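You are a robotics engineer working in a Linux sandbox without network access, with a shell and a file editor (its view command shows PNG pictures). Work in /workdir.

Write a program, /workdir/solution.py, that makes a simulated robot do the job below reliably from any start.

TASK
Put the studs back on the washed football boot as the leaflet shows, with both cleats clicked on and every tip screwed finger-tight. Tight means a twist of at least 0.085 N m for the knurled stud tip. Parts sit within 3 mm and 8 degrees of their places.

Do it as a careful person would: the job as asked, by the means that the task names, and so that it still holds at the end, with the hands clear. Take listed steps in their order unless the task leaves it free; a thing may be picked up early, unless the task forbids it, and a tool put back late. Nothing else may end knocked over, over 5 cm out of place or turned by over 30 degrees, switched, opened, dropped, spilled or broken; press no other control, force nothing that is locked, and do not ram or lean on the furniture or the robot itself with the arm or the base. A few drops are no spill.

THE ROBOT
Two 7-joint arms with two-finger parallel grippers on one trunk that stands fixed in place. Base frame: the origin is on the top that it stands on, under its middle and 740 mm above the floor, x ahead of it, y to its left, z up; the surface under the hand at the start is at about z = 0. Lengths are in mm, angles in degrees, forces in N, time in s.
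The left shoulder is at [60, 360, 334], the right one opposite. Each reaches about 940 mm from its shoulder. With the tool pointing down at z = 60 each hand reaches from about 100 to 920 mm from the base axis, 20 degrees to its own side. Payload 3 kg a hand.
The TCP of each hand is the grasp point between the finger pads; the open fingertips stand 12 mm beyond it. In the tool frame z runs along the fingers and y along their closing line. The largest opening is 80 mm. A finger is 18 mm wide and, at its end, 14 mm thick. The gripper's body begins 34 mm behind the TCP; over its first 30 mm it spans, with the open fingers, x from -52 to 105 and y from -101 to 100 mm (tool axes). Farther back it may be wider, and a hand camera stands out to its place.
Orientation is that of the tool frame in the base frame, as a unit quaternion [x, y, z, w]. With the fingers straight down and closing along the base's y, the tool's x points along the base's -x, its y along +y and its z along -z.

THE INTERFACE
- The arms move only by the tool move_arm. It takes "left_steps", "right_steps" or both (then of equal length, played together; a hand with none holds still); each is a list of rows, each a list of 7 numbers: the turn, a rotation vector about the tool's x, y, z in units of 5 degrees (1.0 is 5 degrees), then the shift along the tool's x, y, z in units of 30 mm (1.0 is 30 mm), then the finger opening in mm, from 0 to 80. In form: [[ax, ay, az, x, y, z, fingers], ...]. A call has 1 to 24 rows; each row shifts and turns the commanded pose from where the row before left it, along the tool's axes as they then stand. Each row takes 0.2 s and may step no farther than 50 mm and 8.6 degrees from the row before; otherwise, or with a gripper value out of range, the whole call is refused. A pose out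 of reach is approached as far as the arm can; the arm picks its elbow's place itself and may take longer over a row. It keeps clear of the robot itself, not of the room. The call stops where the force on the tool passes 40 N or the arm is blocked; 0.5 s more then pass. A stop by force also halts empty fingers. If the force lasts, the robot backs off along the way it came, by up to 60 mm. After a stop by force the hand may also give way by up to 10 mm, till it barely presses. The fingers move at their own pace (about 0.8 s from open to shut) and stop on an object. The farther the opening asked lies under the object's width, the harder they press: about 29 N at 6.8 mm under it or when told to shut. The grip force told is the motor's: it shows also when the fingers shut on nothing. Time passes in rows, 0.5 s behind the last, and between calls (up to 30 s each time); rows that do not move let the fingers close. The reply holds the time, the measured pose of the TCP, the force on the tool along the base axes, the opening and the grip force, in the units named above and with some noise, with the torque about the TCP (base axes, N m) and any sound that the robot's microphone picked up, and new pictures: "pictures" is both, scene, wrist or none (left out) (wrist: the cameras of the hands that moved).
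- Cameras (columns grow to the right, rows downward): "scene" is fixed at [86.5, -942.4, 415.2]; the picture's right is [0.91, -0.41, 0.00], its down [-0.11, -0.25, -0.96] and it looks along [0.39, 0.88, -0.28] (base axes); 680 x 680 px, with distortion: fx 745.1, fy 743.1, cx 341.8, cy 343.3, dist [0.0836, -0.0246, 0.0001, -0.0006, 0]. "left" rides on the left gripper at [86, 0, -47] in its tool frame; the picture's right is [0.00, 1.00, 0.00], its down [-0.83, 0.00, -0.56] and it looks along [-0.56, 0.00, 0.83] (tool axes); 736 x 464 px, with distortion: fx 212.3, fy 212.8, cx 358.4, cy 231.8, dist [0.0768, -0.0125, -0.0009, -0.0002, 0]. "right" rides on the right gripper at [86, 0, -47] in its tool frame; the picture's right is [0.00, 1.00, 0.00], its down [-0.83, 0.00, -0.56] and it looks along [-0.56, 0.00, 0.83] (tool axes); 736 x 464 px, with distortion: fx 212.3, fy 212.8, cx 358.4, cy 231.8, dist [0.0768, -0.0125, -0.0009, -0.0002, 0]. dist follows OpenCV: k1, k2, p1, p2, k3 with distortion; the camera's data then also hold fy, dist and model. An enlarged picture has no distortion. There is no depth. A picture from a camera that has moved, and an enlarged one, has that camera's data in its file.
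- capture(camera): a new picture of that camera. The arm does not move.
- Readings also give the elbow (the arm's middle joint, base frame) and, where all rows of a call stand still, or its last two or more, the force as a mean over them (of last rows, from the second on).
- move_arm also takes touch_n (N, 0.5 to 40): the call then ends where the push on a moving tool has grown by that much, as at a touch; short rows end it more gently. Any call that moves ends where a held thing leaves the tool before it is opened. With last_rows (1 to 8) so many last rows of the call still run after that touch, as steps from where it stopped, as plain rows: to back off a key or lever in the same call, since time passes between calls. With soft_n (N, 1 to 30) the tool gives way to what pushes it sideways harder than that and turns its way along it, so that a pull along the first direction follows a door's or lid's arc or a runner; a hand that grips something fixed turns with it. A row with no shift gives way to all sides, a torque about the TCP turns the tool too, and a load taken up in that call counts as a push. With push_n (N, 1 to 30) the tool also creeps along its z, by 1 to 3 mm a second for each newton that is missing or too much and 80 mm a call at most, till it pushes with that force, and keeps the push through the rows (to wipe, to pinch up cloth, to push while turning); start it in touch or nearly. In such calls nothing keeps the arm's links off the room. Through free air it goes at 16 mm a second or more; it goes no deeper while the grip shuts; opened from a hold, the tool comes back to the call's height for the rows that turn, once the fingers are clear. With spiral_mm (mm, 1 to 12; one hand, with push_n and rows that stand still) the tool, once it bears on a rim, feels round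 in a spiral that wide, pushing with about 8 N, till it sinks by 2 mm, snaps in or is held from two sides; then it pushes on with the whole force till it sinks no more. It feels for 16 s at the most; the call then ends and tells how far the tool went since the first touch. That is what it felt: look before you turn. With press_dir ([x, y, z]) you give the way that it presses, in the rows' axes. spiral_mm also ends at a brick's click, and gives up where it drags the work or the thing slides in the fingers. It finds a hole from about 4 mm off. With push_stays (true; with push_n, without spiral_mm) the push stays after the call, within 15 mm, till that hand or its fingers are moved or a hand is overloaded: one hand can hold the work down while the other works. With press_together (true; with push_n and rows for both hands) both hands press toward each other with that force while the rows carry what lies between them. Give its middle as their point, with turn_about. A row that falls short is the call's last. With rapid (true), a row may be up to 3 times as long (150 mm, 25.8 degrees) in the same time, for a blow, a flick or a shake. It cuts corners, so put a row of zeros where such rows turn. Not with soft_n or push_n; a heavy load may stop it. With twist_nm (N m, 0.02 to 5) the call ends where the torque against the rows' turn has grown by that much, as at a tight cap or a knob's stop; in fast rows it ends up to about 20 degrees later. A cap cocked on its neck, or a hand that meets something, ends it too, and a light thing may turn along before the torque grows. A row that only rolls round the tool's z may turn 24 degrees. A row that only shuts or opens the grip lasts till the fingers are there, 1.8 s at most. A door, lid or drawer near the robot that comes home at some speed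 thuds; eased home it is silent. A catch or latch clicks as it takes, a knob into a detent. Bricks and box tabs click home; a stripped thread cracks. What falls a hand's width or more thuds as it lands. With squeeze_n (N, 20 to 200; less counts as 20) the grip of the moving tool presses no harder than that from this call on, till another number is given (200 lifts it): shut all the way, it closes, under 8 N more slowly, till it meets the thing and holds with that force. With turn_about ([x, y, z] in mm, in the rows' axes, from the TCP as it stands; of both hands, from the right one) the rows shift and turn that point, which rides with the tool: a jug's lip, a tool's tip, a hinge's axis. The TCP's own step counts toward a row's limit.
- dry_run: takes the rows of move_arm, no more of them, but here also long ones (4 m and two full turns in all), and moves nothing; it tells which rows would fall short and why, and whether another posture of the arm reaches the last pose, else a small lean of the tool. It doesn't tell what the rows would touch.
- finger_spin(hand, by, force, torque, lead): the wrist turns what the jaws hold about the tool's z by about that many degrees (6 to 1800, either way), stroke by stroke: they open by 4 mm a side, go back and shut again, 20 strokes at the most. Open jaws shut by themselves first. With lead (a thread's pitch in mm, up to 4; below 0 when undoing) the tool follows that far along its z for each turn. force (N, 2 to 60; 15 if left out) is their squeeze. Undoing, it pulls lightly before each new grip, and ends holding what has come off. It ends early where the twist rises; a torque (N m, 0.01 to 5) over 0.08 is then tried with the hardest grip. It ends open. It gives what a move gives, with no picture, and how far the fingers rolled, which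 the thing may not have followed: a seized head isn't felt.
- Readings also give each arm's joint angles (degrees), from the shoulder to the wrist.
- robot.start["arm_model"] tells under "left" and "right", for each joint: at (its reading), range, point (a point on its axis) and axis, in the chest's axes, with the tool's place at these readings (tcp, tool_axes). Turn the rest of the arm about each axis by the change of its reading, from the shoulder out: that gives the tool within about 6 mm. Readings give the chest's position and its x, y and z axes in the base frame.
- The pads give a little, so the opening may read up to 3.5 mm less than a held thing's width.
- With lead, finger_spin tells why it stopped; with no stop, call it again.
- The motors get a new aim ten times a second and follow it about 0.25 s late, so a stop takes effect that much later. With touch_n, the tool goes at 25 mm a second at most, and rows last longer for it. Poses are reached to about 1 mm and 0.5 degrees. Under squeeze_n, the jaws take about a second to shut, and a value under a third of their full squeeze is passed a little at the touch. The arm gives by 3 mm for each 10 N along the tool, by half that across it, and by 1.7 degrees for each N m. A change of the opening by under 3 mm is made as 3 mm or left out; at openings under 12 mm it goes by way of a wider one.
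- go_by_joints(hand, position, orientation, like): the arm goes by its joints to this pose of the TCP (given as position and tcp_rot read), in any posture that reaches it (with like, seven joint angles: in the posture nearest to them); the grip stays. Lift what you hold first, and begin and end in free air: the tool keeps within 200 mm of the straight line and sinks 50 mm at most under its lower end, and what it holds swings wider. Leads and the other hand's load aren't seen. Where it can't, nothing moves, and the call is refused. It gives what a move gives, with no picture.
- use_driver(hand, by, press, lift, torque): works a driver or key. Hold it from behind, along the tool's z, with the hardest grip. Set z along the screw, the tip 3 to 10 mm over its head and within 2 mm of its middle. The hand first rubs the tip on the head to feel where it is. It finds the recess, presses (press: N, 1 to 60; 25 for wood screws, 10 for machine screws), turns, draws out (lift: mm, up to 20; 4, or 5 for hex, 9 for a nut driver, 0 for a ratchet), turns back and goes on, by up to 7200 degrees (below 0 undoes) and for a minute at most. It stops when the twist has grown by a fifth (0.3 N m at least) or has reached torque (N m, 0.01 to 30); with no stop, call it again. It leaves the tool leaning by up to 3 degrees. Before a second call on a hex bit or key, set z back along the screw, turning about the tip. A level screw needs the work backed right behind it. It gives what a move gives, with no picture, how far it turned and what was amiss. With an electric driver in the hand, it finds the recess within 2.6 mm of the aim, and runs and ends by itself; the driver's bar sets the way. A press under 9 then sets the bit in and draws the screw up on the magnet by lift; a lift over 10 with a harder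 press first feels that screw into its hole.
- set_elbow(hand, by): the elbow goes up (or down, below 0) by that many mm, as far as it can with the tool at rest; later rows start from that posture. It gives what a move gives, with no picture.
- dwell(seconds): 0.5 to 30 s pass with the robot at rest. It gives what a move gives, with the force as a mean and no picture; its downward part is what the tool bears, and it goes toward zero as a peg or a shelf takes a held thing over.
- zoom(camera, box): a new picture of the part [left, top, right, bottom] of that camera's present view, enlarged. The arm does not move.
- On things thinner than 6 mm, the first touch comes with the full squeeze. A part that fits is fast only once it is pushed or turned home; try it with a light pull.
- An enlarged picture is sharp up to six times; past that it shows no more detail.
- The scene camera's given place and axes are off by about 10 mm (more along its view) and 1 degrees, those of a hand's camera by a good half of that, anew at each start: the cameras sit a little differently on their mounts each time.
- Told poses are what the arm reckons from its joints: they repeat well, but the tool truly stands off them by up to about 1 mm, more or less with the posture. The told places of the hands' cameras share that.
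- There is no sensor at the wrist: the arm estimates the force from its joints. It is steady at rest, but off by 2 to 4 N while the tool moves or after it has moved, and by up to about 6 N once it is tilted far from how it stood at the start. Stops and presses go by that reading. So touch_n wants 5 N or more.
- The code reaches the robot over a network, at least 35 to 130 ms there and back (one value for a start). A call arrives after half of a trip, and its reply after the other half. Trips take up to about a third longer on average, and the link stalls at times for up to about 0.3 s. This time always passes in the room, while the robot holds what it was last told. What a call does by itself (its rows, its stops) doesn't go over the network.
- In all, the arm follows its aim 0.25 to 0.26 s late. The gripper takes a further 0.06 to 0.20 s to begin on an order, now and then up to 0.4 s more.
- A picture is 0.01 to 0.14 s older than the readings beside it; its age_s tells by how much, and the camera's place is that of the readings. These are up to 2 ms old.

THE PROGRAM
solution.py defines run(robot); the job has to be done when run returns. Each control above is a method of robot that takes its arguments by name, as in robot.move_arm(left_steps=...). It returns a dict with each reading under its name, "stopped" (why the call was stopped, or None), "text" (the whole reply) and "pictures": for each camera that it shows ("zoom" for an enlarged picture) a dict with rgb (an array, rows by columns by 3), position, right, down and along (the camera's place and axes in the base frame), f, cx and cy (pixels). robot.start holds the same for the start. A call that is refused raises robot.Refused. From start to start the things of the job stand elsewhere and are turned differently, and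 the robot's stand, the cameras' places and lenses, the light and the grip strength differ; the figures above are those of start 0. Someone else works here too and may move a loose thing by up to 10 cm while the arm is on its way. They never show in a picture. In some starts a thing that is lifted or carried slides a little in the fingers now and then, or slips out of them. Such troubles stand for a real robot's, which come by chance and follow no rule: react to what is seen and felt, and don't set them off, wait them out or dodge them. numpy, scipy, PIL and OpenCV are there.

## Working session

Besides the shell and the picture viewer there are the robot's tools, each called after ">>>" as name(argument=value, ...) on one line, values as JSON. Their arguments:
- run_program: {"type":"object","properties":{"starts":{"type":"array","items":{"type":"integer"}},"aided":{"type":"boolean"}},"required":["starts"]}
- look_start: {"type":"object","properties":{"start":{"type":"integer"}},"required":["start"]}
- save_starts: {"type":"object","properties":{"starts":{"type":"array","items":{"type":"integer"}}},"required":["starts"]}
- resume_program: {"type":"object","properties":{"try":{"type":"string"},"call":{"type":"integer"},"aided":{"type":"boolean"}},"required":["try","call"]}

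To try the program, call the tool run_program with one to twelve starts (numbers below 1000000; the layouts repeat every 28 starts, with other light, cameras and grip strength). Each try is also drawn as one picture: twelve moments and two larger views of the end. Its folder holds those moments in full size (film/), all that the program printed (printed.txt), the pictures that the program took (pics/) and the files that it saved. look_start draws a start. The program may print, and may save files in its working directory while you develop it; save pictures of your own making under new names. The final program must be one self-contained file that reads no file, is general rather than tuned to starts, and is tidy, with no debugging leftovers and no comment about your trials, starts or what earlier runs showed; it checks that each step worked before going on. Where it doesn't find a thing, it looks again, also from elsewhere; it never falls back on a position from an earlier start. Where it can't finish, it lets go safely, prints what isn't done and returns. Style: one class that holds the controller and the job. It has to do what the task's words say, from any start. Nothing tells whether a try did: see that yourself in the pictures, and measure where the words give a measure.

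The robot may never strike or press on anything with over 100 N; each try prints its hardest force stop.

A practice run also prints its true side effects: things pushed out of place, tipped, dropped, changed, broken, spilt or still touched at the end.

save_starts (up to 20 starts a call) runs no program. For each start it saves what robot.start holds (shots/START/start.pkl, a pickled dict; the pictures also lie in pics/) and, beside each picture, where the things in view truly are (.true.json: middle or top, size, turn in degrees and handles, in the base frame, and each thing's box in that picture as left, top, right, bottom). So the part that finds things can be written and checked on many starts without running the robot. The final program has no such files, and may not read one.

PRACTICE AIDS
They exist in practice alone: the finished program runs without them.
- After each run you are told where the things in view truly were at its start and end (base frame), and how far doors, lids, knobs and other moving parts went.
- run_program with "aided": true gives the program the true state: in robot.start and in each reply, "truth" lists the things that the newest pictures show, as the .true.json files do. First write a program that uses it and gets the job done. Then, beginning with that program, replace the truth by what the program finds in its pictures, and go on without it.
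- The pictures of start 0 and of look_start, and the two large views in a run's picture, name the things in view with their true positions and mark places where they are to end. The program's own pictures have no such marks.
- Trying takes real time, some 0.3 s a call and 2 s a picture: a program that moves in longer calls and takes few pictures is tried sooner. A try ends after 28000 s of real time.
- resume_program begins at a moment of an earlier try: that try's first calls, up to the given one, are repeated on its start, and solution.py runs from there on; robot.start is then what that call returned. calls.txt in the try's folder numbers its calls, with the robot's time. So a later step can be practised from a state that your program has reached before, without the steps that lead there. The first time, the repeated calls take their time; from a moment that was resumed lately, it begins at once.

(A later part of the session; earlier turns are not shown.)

```bash
cd /workdir && sed -n 1,520p job.py
```

```text
"""Puts the cleats, collars and tips back on a football boot that stands sole up.

Lengths are in mm, angles in degrees; places are in the base frame unless a name says otherwise.
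"""
import itertools

import cv2
import numpy as np
from scipy.optimize import least_squares, minimize
from scipy.spatial import ConvexHull
from scipy.spatial.distance import cdist
from scipy.spatial.transform import Rotation

HANDS = ("left", "right")
UP = np.array([0.0, 0.0, 1.0])

# The arms: link offsets in each link's own axes, and the signs that mirror the left arm's joints.
UPPER_ARM = np.array([82.5, 0.0, 316.0])
FOREARM = np.array([-82.5, 0.0, 384.0])
WRIST = np.array([-88.0, 0.0, 207.0])
MIRROR = {"left": np.array([-1, 1, -1, 1, -1, 1, -1]), "right": np.ones(7)}
FINGERTIP = 12.0
PARKED = np.array([0.0, -40, 0, 65, 0, 90, -30])
# Balls (x, y, z, radius) that enclose a hand with its camera, in the tool frame.
PALM = np.array([[0, y, z, 48] for y in (-65, 0, 65) for z in (-60, -110)]
                + [[0, -35, -10, 32], [0, 35, -10, 32], [90, 0, -67, 24], [50, 0, -80, 24]], float)

# The leaflet: the lean of its face, and its green drawings as (across, up the face, half width, half height).
LEAFLET_LEAN = np.radians(63.0)
DRAWINGS = np.array([[152, 197, 46, 19], [58, 182, 48, 27], [-67, 174, 37, 23], [-173, 170, 24, 23],
                     [134, 51, 68, 30], [32, 39, 38, 27], [-53, 74, 48, 20], [-151, 68, 47, 16]])

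# The wooden boards and the plate of the boot's stand: length, width and height, and the level that parts stand on.
BOARDS = {"peg board": (200, 100, 12, 16), "block": (150, 100, 18, 18)}
PLATE = (100, 154, 10, 10)

# The boot, from its middle, with the heel toward +y: its seats, the height of a bush's rim and of the sole, the
# stand's bolts, and sections of its body as (y, half width, level where it narrows, underside, half width there).
BUSHES = np.array([[-21, 91, 150.0], [21, 91, 150.0], [-28, -5, 146.4], [28, -5, 146.4],
                   [-29, -50, 146.4], [29, -50, 146.4]])
PEGS = np.array([[0, -27, 147.3], [-3, -90, 147.3]])
RIM = 1.1
SOLE = 141.0
BOLTS = np.array([[x, y, 12] for x in (-38, 38) for y in (-9, 119)])
SECTIONS = [(-131, 8, 115, 110, 4), (-120, 25, 116, 105, 14), (-100, 38, 118, 97, 16), (-70, 46, 116, 86, 18),
            (-45, 48, 112, 75, 20), (-20, 46, 106, 63, 20), (10, 43, 98, 41, 18), (80, 39, 98, 42, 23),
            (100, 37, 98, 42, 20), (115, 29, 98, 43, 13), (125, 16, 100, 55, 6), (130, 6, 100, 95, 3)]

# The leaflet's steps, in their order.
STEPS = [(kind, seat) for kind, seats in (("cleat", PEGS), ("orange", BUSHES[:2]), ("tip", BUSHES[:2]),
                                          ("white", BUSHES[2:]), ("tip", BUSHES[2:])) for seat in seats]
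NAMES = {"cleat": "cleat", "orange": "orange collar", "white": "white collar", "tip": "tip"}
# How far the top of each part stands over its seat's top when it is home.
TOPS = {"cleat": 10.0, "orange": 4.1, "white": 4.1, "tip": 14.5}
# Screwing: the thread's pitch, and the twists (N m) that are asked for, the second if the fingers slip at the first.
PITCH = 0.8
TWISTS = (0.105, 0.09)
# Tilts of the tool for grips at the table, and places to look down on, from the boot's middle.
TILTS = (0, 8, -8, 16, -16, 24, -24, -30, 30, -36, 37, 44, 47, 50, 55, 60)
ROOMY = 4.0
LOOKOUTS = [np.array([[-100, 0], [70, 250], [120, 0], [70, -250]]),
            np.array([[-90, 170], [170, 150], [170, -150], [-90, -170]]),
            np.array([[20, 430], [230, 380], [300, 100], [20, -430]])]

# The parts: (radius, height) outlines about their middles; the tilts at which they can rest; the height of the
# body that the pads take; how far above a standing part's foot the fingertips stay; the opening that they read.
SHAPES = {
    "cleat": {"profile": np.array([[0, -1], [3.2, -1], [3.2, -7], [6.5, -7], [6.95, -6.5], [6.95, 1], [4.3, 6.95],
                                   [0, 6.95]]),
              "tilts": (0, 90, 113, 180), "grip": -3.0, "fingertips": 1.5, "width": 12.8},
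    "orange": {"profile": np.array([[5.5, -4.3], [6.2, -5], [8.3, -5], [8.95, -4.3], [8.95, 4.3], [8.3, 5], [6.2, 5],
                                    [5.5, 4.3]]),
               "tilts": (0, 90), "grip": 0.0, "fingertips": 2.0, "width": 16.7},
    "white": {"profile": np.array([[5.5, -2.8], [6.2, -3.5], [8.3, -3.5], [8.95, -2.8], [8.95, 2.8], [8.3, 3.5],
                                   [6.2, 3.5], [5.5, 2.8]]),
              "tilts": (0, 90), "grip": 0.0, "fingertips": 1.3, "width": 16.7},
    "tip": {"profile": np.array([[0, -8], [2.45, -8], [2.45, -2.5], [6.85, -2.5], [6.85, 5.5], [4.4, 8], [0, 8]]),
            "tilts": (0, 51, 90, 135, 180), "grip": 1.5, "fingertips": 6.8, "width": 12.6},
}


class Trouble(Exception):
    """A step did not work."""


class BootJob:
    """The controller of both arms and the job."""

    def __init__(self, robot):
        self.robot = robot
        self.state = robot.start
        model = robot.start["arm_model"]
        self.shoulder = {h: np.add(robot.start["chest position"], model[h]["point"][1]) for h in HANDS}
        self.limits = {h: np.array(model[h]["range"], float) for h in HANDS}
        self.opening = dict.fromkeys(HANDS, 80.0)
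        self.mount = {h: np.zeros(6) for h in HANDS}
        self.lens = {h: self.lens_in_tool(h) for h in HANDS}
        self.tint = {h: np.ones(3, np.float32) for h in HANDS}
        self.sole = {}
        self.boot = None
        self.leaflet = None
        self.boards = {}
        self.loose = []
        self.blanks = []
        self.lost = []
        self.failed = []
        self.memo = {}
        self.done = {}
        self.snapped = False
        self.underway = None
        self.held = dict.fromkeys(HANDS)
        self.inside = dict.fromkeys(HANDS)
        self.shell = self.gripper_shell()
        self.hulls = self.hull_planes(SECTIONS[:6]), self.hull_planes(SECTIONS[5:])

    # ------------------------------------------------------------------ geometry

    @staticmethod
    def turn(axis, degrees):
        """Rotation matrices about the axis 0, 1 or 2, for an angle or an array of angles."""
        angle = np.radians(np.asarray(degrees, float))
        i, j = (axis + 1) % 3, (axis + 2) % 3
        matrix = np.zeros(angle.shape + (3, 3))
        matrix[..., axis, axis] = 1
        matrix[..., i, i] = matrix[..., j, j] = np.cos(angle)
        matrix[..., j, i] = np.sin(angle)
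        matrix[..., i, j] = -np.sin(angle)
        return matrix

    def attitude(self, yaw, tilt=0.0, bank=0.0):
        """The tool pointing down, turned by yaw, tilted about its closing line (above 0 lifts the camera) and banked."""
        return self.turn(2, yaw) @ self.turn(1, 180 + tilt) @ self.turn(0, bank)

    @staticmethod
    def unit(vector):
        return vector / np.maximum(np.linalg.norm(vector, axis=-1, keepdims=True), 1e-9)

    @staticmethod
    def angle_between(first, second):
        return np.degrees(Rotation.from_matrix(first.T @ second).magnitude())

    # ------------------------------------------------------------------ kinematics

    def links(self, hand, joints):
        """Places of elbow, wrist and TCP, and the axes of each link, for rows of joint angles."""
        angles = np.atleast_2d(joints) * MIRROR[hand]
        axes = list(itertools.accumulate((self.turn(2 - k % 2, angles[:, k]) for k in range(7)), np.matmul))
        elbow = self.shoulder[hand] + axes[2] @ UPPER_ARM
        wrist = elbow + axes[3] @ FOREARM
        return elbow, wrist, wrist + axes[5] @ WRIST, axes

    def postures(self, hand, place, axes, margin=5.0):
        """Rows of joint angles that reach a pose, found for a fine series of angles of the last joint."""
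        last = np.arange(-209.0, 209.0, 1.5)
        sixth = axes @ self.turn(2, -last)
        reach = place - sixth @ WRIST - self.shoulder[hand]
        upper, fore = np.linalg.norm(UPPER_ARM), np.linalg.norm(FOREARM)
        straight = np.arctan2(UPPER_ARM[0], UPPER_ARM[2]) - np.arctan2(FOREARM[0], FOREARM[2])
        found = []
        with np.errstate(invalid="ignore"):
            bend = np.degrees(straight + np.arccos(((reach ** 2).sum(1) - upper ** 2 - fore ** 2) / (2 * upper * fore)))
            in_fourth = self.turn(1, -bend) @ UPPER_ARM + FOREARM
            in_sixth = np.einsum("nji,nj->ni", sixth, reach)
            sine = np.degrees(np.arcsin(-in_sixth[:, 1] / in_fourth[:, 0]))
            for roll in (sine, 180 - sine):
                pitch = np.degrees(np.arctan2(in_fourth[:, 0] * np.cos(np.radians(roll)), in_fourth[:, 2])
                                   - np.arctan2(in_sixth[:, 0], in_sixth[:, 2]))
                third = sixth @ self.turn(1, -pitch) @ self.turn(2, -roll) @ self.turn(1, -bend)
                for sign in (1, -1):
                    first_three = np.degrees([np.arctan2(sign * third[:, 1, 2], sign * third[:, 0, 2]),
                                              sign * np.arccos(third[:, 2, 2]),
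                                              np.arctan2(sign * third[:, 2, 1], -sign * third[:, 2, 0])])
                    angles = (np.array([*first_three, bend, roll, pitch]).T + 180) % 360 - 180
                    found.append(np.c_[angles, last] * MIRROR[hand])
        found = np.vstack(found)
        low, high = self.limits[hand].T
        return found[((found > low + margin) & (found < high - margin)).all(1)]

    def strain(self, hand, joints):
        """How awkward postures are: a swung elbow, a rolled forearm and joints near their limits count."""
        joints = np.atleast_2d(joints)
        low, high = self.limits[hand].T
        room = np.minimum(joints - low, high - joints)
        near = (np.clip(1 - room / [25, 25, 25, 14, 25, 25, 30], 0, None) ** 2).sum(1)
        return (joints[:, 0] / 150) ** 4 + (joints[:, 2] / 70) ** 2 + (joints[:, 4] / 70) ** 2 + 4 * near

    def follow(self, hand, joints, poses):
        """The postures that carry one posture on through nearby poses, till a limit is in the way."""
        chain = [joints]
        low, high = self.limits[hand].T
        for place, goal in poses:
            for _ in range(3):
                elbow, wrist, tcp, axes = self.links(hand, joints)
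                hinges = np.array([axes[k][0][:, 2 - k % 2] for k in range(7)]) * MIRROR[hand][:, None]
                levers = tcp - np.vstack([[self.shoulder[hand]] * 3, elbow, wrist, wrist, tcp])
                jacobian = np.c_[np.cross(hinges, levers), 300 * hinges].T
                miss = np.r_[place - tcp[0], 300 * Rotation.from_matrix(goal @ axes[6][0].T).as_rotvec()]
                joints = joints + np.degrees(np.linalg.pinv(jacobian) @ miss)
            if np.linalg.norm(miss) > 1 or (joints < low + 3).any() or (joints > high - 3).any() \
                    or abs(joints - chain[-1]).max() > 15:
                break
            chain.append(joints)
        return np.array(chain)

    # ------------------------------------------------------------------ clearances

    @staticmethod
    def box_points(low, high, spacing):
        """Points on the faces of a box."""
        counts = [int(np.ceil((b - a) / spacing)) + 1 for a, b in zip(low, high)]
        grid = np.array(list(itertools.product(*map(np.linspace, low, high, counts))))
        return grid[((grid == low) | (grid == high)).any(1)]

    def gripper_shell(self):
        """Points on the gripper's body, its fittings and its camera, in the tool frame."""
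        body = self.box_points([-1, -102, -104], [1, 102, -34], 14)
        body = np.vstack([np.c_[share * np.interp(body[:, 2], [-104, -34], [30, 20]), body[:, 1:]][
            (abs(share) == 1) | (body[:, 2] == -34) | (abs(body[:, 1]) == 102)] for share in (-1, -0.33, 0.33, 1)])
        camera = self.box_points([-13, -14, -13], [13, 14, 13], 13) @ self.turn(1, 34) + [91.5, 0, -67.5]
        rod = np.linspace([30, 0, -90], [80, 0, -68], 5)
        flange = [[45 * np.cos(a), 45 * np.sin(a), z] for a in np.radians(range(0, 360, 20)) for z in (-107, -125, -143, -160)]
        return np.unique(np.vstack([body, camera, rod, flange, self.box_points([-53, -17, -81], [-31, 17, -45], 12),
                                    self.box_points([-42, -91, -145], [42, -45, -108], 23),
                                    self.box_points([-6, 45, -128], [6, 104, -104], 20)]), axis=0)

    def hand_points(self, opening):
        """Points on the whole hand at this opening, in the tool frame."""
        finger = np.vstack([self.box_points([-9, 0, -6], [9, 14.5, FINGERTIP], 9),
                            self.box_points([-10, 10, -34], [10, 26, -20], 20), [[-10, 21, -13], [10, 21, -13]]])
        finger = finger + [0, opening / 2, 0]
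        return np.vstack([self.shell, finger, finger * [1, -1, 1]])

    def arm_balls(self, hand, joints):
        """Balls that enclose the moving links: their middles for each posture, and their radii."""
        elbow, wrist, tcp, axes = self.links(hand, joints)
        shoulder = np.broadcast_to(self.shoulder[hand], elbow.shape)
        layout = [(shoulder, 1, [0, 55, 0], 68), (shoulder, 1, [0, -55, 0], 68), (shoulder, 1, [0, 0, 100], 72),
                  (shoulder, 2, [0, 0, 190], 68), (shoulder, 2, [35, 0, 255], 72),
                  (elbow, 3, [0, 50, 0], 64), (elbow, 3, [0, -50, 0], 64), (elbow, 3, [-55, 0, 65], 72),
                  (wrist, 4, [0, 0, -255], 64), (wrist, 4, [0, 0, -190], 66),
                  *[(wrist, 4, [0, y, z], 50) for y in (-65, 0, 65) for z in (-130, -65)],
                  *[(wrist, 4, [0, y, 0], 50) for y in (-75, -30, 30, 75)],
                  (wrist, 5, [-44, 0, 0], 52), (tcp, 6, [0, 0, -190], 50), (tcp, 6, [0, 0, -235], 50)]
        return (np.stack([origin + axes[link] @ offset for origin, link, offset, _ in layout], axis=1),
                np.array([radius for *_, radius in layout], float))

    @staticmethod
    def box_distance(points, low, high):
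        beyond = np.maximum(np.subtract(low, points), np.subtract(points, high))
        return np.linalg.norm(np.maximum(beyond, 0), axis=-1) + np.minimum(beyond.max(-1), 0)

    @staticmethod
    def rod_distance(points, start, end, radius):
        start, span = np.asarray(start, float), np.subtract(end, start)
        share = np.clip((points - start) @ span / (span @ span), 0, 1)
        return np.linalg.norm(points - start - share[..., None] * span, axis=-1) - radius

    def local(self, points, pose):
        """Points in the frame of a thing that stands on the table at (x, y, yaw)."""
        return (points - [pose[0], pose[1], 0]) @ self.turn(2, pose[2])

    def placed(self, points, pose):
        """Points of a thing's own frame in the base frame."""
        return points @ self.turn(2, -pose[2]) + [pose[0], pose[1], 0]

    @staticmethod
    def hull_planes(sections):
        """The planes that bound the boot's body between these sections."""
        corners = [(side * x, y, z) for y, width, level, underside, narrow in sections for side in (-1, 1)
                   for x, z in ((width, SOLE), (width, level), (narrow, underside))]
        return np.unique(ConvexHull(corners).equations.round(3), axis=0)

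    def boot_distance(self, points):
        """Distance to the boot and its post."""
        own = self.local(points, self.boot)
        found = np.minimum(self.box_distance(own, [-48, -131, 41], [48, 130, SOLE]),
                           self.box_distance(own, [-10, 49, 0], [10, 81, 60]))
        near = own[found < 30]
        body = np.min([(near @ planes[:, :3].T + planes[:, 3]).max(1) for planes in self.hulls], axis=0)
        found[found < 30] = np.maximum(found[found < 30], np.minimum(body, self.box_distance(near, [-10, 49, 0], [10, 81, 60])))
        return found

    def stud_distance(self, points):
        """Distance to the space that the studs take up."""
        if self.boot is None:
            return np.full(points.shape[:-1], 99.0)
        return self.box_distance(self.local(points, self.boot), [-38, -100, 140], [38, 100, 164])

    def leaflet_distance(self, points):
        """Distance to the leaflet, taken as a solid wedge whose face rises from the frame's y axis."""
        own = self.local(points, self.leaflet)
        face = own[..., 2] * np.cos(LEAFLET_LEAN) - own[..., 0] * np.sin(LEAFLET_LEAN)
        return np.maximum(face, self.box_distance(own, [0, -212, -20], [200, 212, 267]))

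    def room_distance(self, points):
        """Distance to the tall things: wall, camera mast, arm bases, boot and leaflet."""
        found = [self.rod_distance(points, [-10, 0, 0], [-10, 0, 40], 62),
                 self.box_distance(points, [-125, -30, 80], [68, 30, 112]),
                 self.rod_distance(points, [-20, 0, 110], [-200, 0, 800], 30),
                 self.box_distance(points, [-260, -90, 800], [-50, 90, 1000])]
        if self.boot is not None:
            found += [self.boot[0] + 480 - points[..., 0], self.boot_distance(points),
                      np.maximum(self.boot[1] + 720 - points[..., 1], points[..., 2] - 280)]
        if self.leaflet is not None:
            found.append(self.leaflet_distance(points))
        else:
            found.append(np.maximum(points[..., 2] - 275, 330 - points[..., 0]))
        return np.minimum.reduce(found)

    def base_distance(self, hand, points):
        """Distance to the fixed foot and the column of an arm."""
        x, y, z = self.shoulder[hand]
        return np.minimum(self.rod_distance(points, [x, y, 0], [x, y, z], 70),
                          self.box_distance(points, [x - 155, y - 97, -20], [x + 73, y + 97, 25]))

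    def slabs(self):
        """The poses and sizes of the boards and of the plate of the boot's stand."""
        plate = np.r_[self.placed(np.array([0, 55, 0]), self.boot)[:2], self.boot[2]]
        return [(pose, BOARDS[name]) for name, pose in self.boards.items()] + [(plate, PLATE)]

    def low_distance(self, points, spare=None):
        """Distance to the slabs, the stand's bolts and the small parts, but for those at the spared place."""
        small = [part["at"] for part in self.loose if spare is None or np.linalg.norm((part["at"] - spare)[:2]) > 9]
        small = np.vstack([*small, self.placed(BOLTS - 4 * UP, self.boot)])
        found = [cdist(points.reshape(-1, 3), small).min(1).reshape(points.shape[:-1]) - 10]
        for pose, size in self.slabs():
            half = np.divide(size[:3], [2, 2, 1])
            found.append(self.box_distance(self.local(points, pose), -half, half))
        return np.minimum.reduce(found)

    def hand_clearance(self, places, axes, opening):
        """The least distance of the hand to the tall things and the arm bases, for each pose."""
        points = np.einsum("nij,kj->nki", axes, self.hand_points(opening)) + places[:, None]
        return np.minimum.reduce([self.room_distance(points), *(self.base_distance(h, points) for h in HANDS)]).min(1)

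    def arm_clearance(self, hand, joints, partner):
        """The least distance of the arm's links to the room, the robot and the other arm, for each posture."""
        balls, radii = self.arm_balls(hand, joints)
        _, _, tcp, axes = self.links(hand, joints)
        other = self.other(hand)
        gaps = [(np.minimum.reduce([self.room_distance(balls), balls[..., 2] - 25, self.base_distance(other, balls)])
                 - radii).min(1),
                (self.base_distance(hand, balls[:, 10:]) - radii[10:]).min(1) + 15]
        palm = np.einsum("nij,kj->nki", axes[6], PALM[:, :3]) + tcp[:, None]
        gaps.append(self.ball_gap(palm, PALM[:, 3], balls[:, :5], radii[:5]) + 15)
        gaps.append(self.ball_gap(*self.all_balls(hand, joints), *self.all_balls(other, partner)) - 10)
        return np.minimum.reduce(gaps)

    def all_balls(self, hand, joints):
        """Balls that enclose the arm and its hand."""
        balls, radii = self.arm_balls(hand, joints)
        _, _, tcp, axes = self.links(hand, joints)
        palm = np.einsum("nij,kj->nki", axes[6], PALM[:, :3]) + tcp[:, None]
        return np.concatenate([balls, palm], axis=1), np.r_[radii, PALM[:, 3]]

    @staticmethod
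    def ball_gap(first, first_radii, second, second_radii):
        gaps = np.linalg.norm(first[:, :, None] - second[:, None], axis=-1) - first_radii[:, None] - second_radii
        return gaps.min((1, 2))

    def free_air(self, hand, joints):
        """The clearance of arm, hand and load on a journey, for each posture."""
        _, _, tcp, axes = self.links(hand, joints)
        points = np.einsum("nij,kj->nki", axes[6], self.hand_points(self.opening[hand])[::3]) + tcp[:, None]
        points = np.concatenate([points, (tcp + 24 * axes[6][:, :, 2])[:, None]], axis=1)
        gaps = [self.room_distance(points), self.stud_distance(points), points[..., 2] - 15,
                *(self.base_distance(h, points) for h in HANDS)]
        return np.minimum(np.minimum.reduce(gaps).min(1), self.arm_clearance(hand, joints, self.joints(self.other(hand))))

    # ------------------------------------------------------------------ moves

    @staticmethod
    def other(hand):
        return HANDS[hand == "left"]

    def joints(self, hand):
        return np.array(self.state[f"{hand}_joint angles"], float)

    def pose(self, hand):
        return (np.array(self.state[f"{hand}_position"], float),
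                Rotation.from_quat(self.state[f"{hand}_tcp_rot"]).as_matrix())

    def call(self, control, **arguments):
        """Runs a control that moves the robot, keeps its readings, and notices a snap or a part that slips out."""
        self.state = getattr(self.robot, control)(**arguments)
        self.snapped |= any(line.startswith("heard") and ("snap" in line or "click" in line)
                            for line in self.state["text"].splitlines())
        for hand, held in self.held.items():
            if held and self.state[f"{hand}_width"] < 6:
                self.held[hand] = None
                self.lost.append(self.pose(hand)[0])
                raise Trouble(f"the {NAMES[held['kind']]} slipped out of the fingers")
        return self.state

    def route(self, hand, goal):
        """Postures that lead to the goal through free air: two trees grow toward each other from the journey's ends."""
        ends = np.array([self.joints(hand), goal])
        end_gaps = self.free_air(hand, ends)

        def farthest(first, second):
            path = np.linspace(first, second, int(abs(second - first).max() / 2.5) + 2)
            near_ends = end_gaps - 2 + margin / 50 * np.maximum(abs(path[:, None] - ends).max(2) - 5, 0)
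            for start in range(0, len(path), 12):
                tight = self.free_air(hand, path[start:start + 12]) < np.minimum(near_ends[start:start + 12].min(1), margin)
                if tight.any():
                    return path[max(start + tight.argmax() - 2, 0)]
            return second

        def grown(tree, aim):
            branch = min(tree, key=lambda branch: np.linalg.norm((branch[-1] - aim) * [1, 1, 1, 1, 1, 1, 0.3]))
            tree.append(branch + [farthest(branch[-1], aim)])
            return tree[-1]

        dice = np.random.default_rng(len(self.failed))
        for margin, rounds in ((25, 80), (14, 200), (8, 400)):
            trees = [[ends[0]]], [[ends[1]]]
            for step in range(rounds):
                side = step % 2
                joints = trees[side][max(dice.integers(len(trees[side]), size=2))][-1]
                if step < 5:
                    aim = self.shifted(hand, ends[side], [0, 80, 80, 200, 200][step] * UP, np.eye(3)) if step else ends[0]
                elif dice.uniform() < 0.6:
                    spin = Rotation.from_rotvec(dice.normal(0, 8, 3), degrees=True).as_matrix()
                    aim = self.shifted(hand, joints, dice.normal([10, 0, 50], 30), spin)
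                else:
                    aim = joints + dice.normal(0, dice.choice([6, 15, 30]), 7) + dice.uniform(0, 0.6) * (PARKED - joints)
                here = grown(trees[side], np.clip(aim, *(self.limits[hand] + [4, -4]).T))
                there = grown(trees[1 - side], here[-1])
                if (here[-1] == there[-1]).all():
                    nodes = (here[:-1] + there[::-1])[::1 - 2 * side]
                    chain = [0]
                    while chain[-1] < len(nodes) - 1:
                        chain.append(next((far for far in range(len(nodes) - 1, chain[-1] + 1, -1)
                                           if farthest(nodes[chain[-1]], nodes[far]) is nodes[far]), chain[-1] + 1))
                    return [nodes[k] for k in chain[1:]]
        raise Trouble(f"there is no free way for the {hand} arm")

    def shifted(self, hand, joints, shift, spin):
        """The nearest posture in which the tool is shifted and turned so, or else the same posture."""
        _, _, tcp, axes = self.links(hand, joints)
        options = self.postures(hand, tcp[0] + shift, spin @ axes[6][0])
        return options[np.linalg.norm(options - joints, axis=1).argmin()] if len(options) else joints

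    def travel(self, hand, goal):
        """Takes the arm to a posture, in legs short enough to keep to the planned line."""
        start = self.joints(hand)
        for node in self.route(hand, goal):
            legs = int(np.ceil((abs(node - start) / [50, 50, 50, 50, 70, 70, 110]).max()))
            for joints in np.linspace(start, node, legs + 1)[1:]:
                _, _, tcp, axes = self.links(hand, np.linspace(self.joints(hand), joints, 25)[1:])
                try:
                    self.call("go_by_joints", hand=hand, position=tcp[-1].tolist(), like=joints.tolist(),
                              orientation=Rotation.from_matrix(axes[6][-1]).as_quat().tolist())
                except self.robot.Refused:
                    self.sweep(hand, zip(tcp, axes[6]))
                if self.state["stopped"] or np.linalg.norm(self.pose(hand)[0] - tcp[-1]) > 10:
                    raise Trouble(f"the {hand} arm was held up on its way")
            start = node

    def sweep(self, hand, poses, **options):
        """Moves the tool through the poses, from where it is measured to be."""
        here, now = self.pose(hand)
        rows = []
        for place, axes in poses:
            spin = Rotation.from_matrix(now.T @ axes).as_rotvec(degrees=True)
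            rows.append([*spin / 5, *now.T @ (place - here) / 30, self.opening[hand]])
            here, now = place, axes
        if self.call("move_arm", **{f"{hand}_steps": np.array(rows).tolist()}, **options)["stopped"] and not options:
            raise Trouble(f"the {hand} hand met something")

    def glide(self, hand, place, axes=None, step=30.0, **options):
        """Moves the tool in a straight line."""
        here, now = self.pose(hand)
        spin = Rotation.from_matrix(now.T @ (now if axes is None else axes)).as_rotvec(degrees=True)
        count = int(np.clip(np.ceil(max(np.linalg.norm(place - here) / step, np.linalg.norm(spin) / 6)), 1, 24))
        self.sweep(hand, [(here + share * (place - here), now @ Rotation.from_rotvec(share * spin, degrees=True).as_matrix())
                          for share in np.arange(1, count + 1) / count], **options)

    def fingers(self, hand, opening, **options):
        """Opens or shuts the fingers and tells the opening that they reach."""
        self.opening[hand] = float(opening)
        self.call("move_arm", **{f"{hand}_steps": [[0.0] * 6 + [float(opening)]] * 2}, **options)
        return self.state[f"{hand}_width"]

    def best_posture(self, hand, place, axes, clearance=15.0):
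        """The easiest posture for a pose that keeps its distance, with its strain, or None."""
        options = self.postures(hand, place, axes)
        if len(options):
            options = options[np.argsort(self.strain(hand, options))][::max(1, len(options) // 40)]
            gaps = self.arm_clearance(hand, options, self.parked(self.other(hand), place))
            costs = np.where(gaps > clearance, self.strain(hand, options) + np.clip(1 - gaps / 50, 0, 1), np.inf)
            if np.isfinite(costs.min()):
                return options[costs.argmin()], costs.min()
        return None

    def parked(self, hand, work):
        """The posture of an idle arm: it leans back, and turns its narrow side to work that is near its base."""
        x, y = (work - self.shoulder[hand])[:2]
        heading = np.clip(MIRROR[hand][0] * np.degrees(np.arctan2(y, x)), -35, 90) if np.hypot(x, y) < 330 else 0
        return np.r_[heading, PARKED[1:6], np.clip(self.joints(hand)[6], -120, 60)]

    def park(self, hand, work):
        """Takes an arm out of the way of the other arm's work at a place."""
        if abs(self.joints(hand) - self.parked(hand, work))[:6].max() > 6:
            self.travel(hand, self.parked(hand, work))

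    # ------------------------------------------------------------------ cameras

    def lens_in_tool(self, hand):
        """A hand camera's data, with its told place and axes in the tool frame."""
        picture = self.state["pictures"][hand]
        place, axes = self.pose(hand)
        return {**picture, "hand": hand, "position": (picture["position"] - place) @ axes,
                **{key: picture[key] @ axes for key in ("right", "down", "along")}}

    def lens_at(self, hand, place, axes):
        """A hand camera's data for a pose of the tool."""
        lens = self.lens[hand]
        return {**lens, "position": place + axes @ lens["position"],
                **{key: axes @ lens[key] for key in ("right", "down", "along")}}
```

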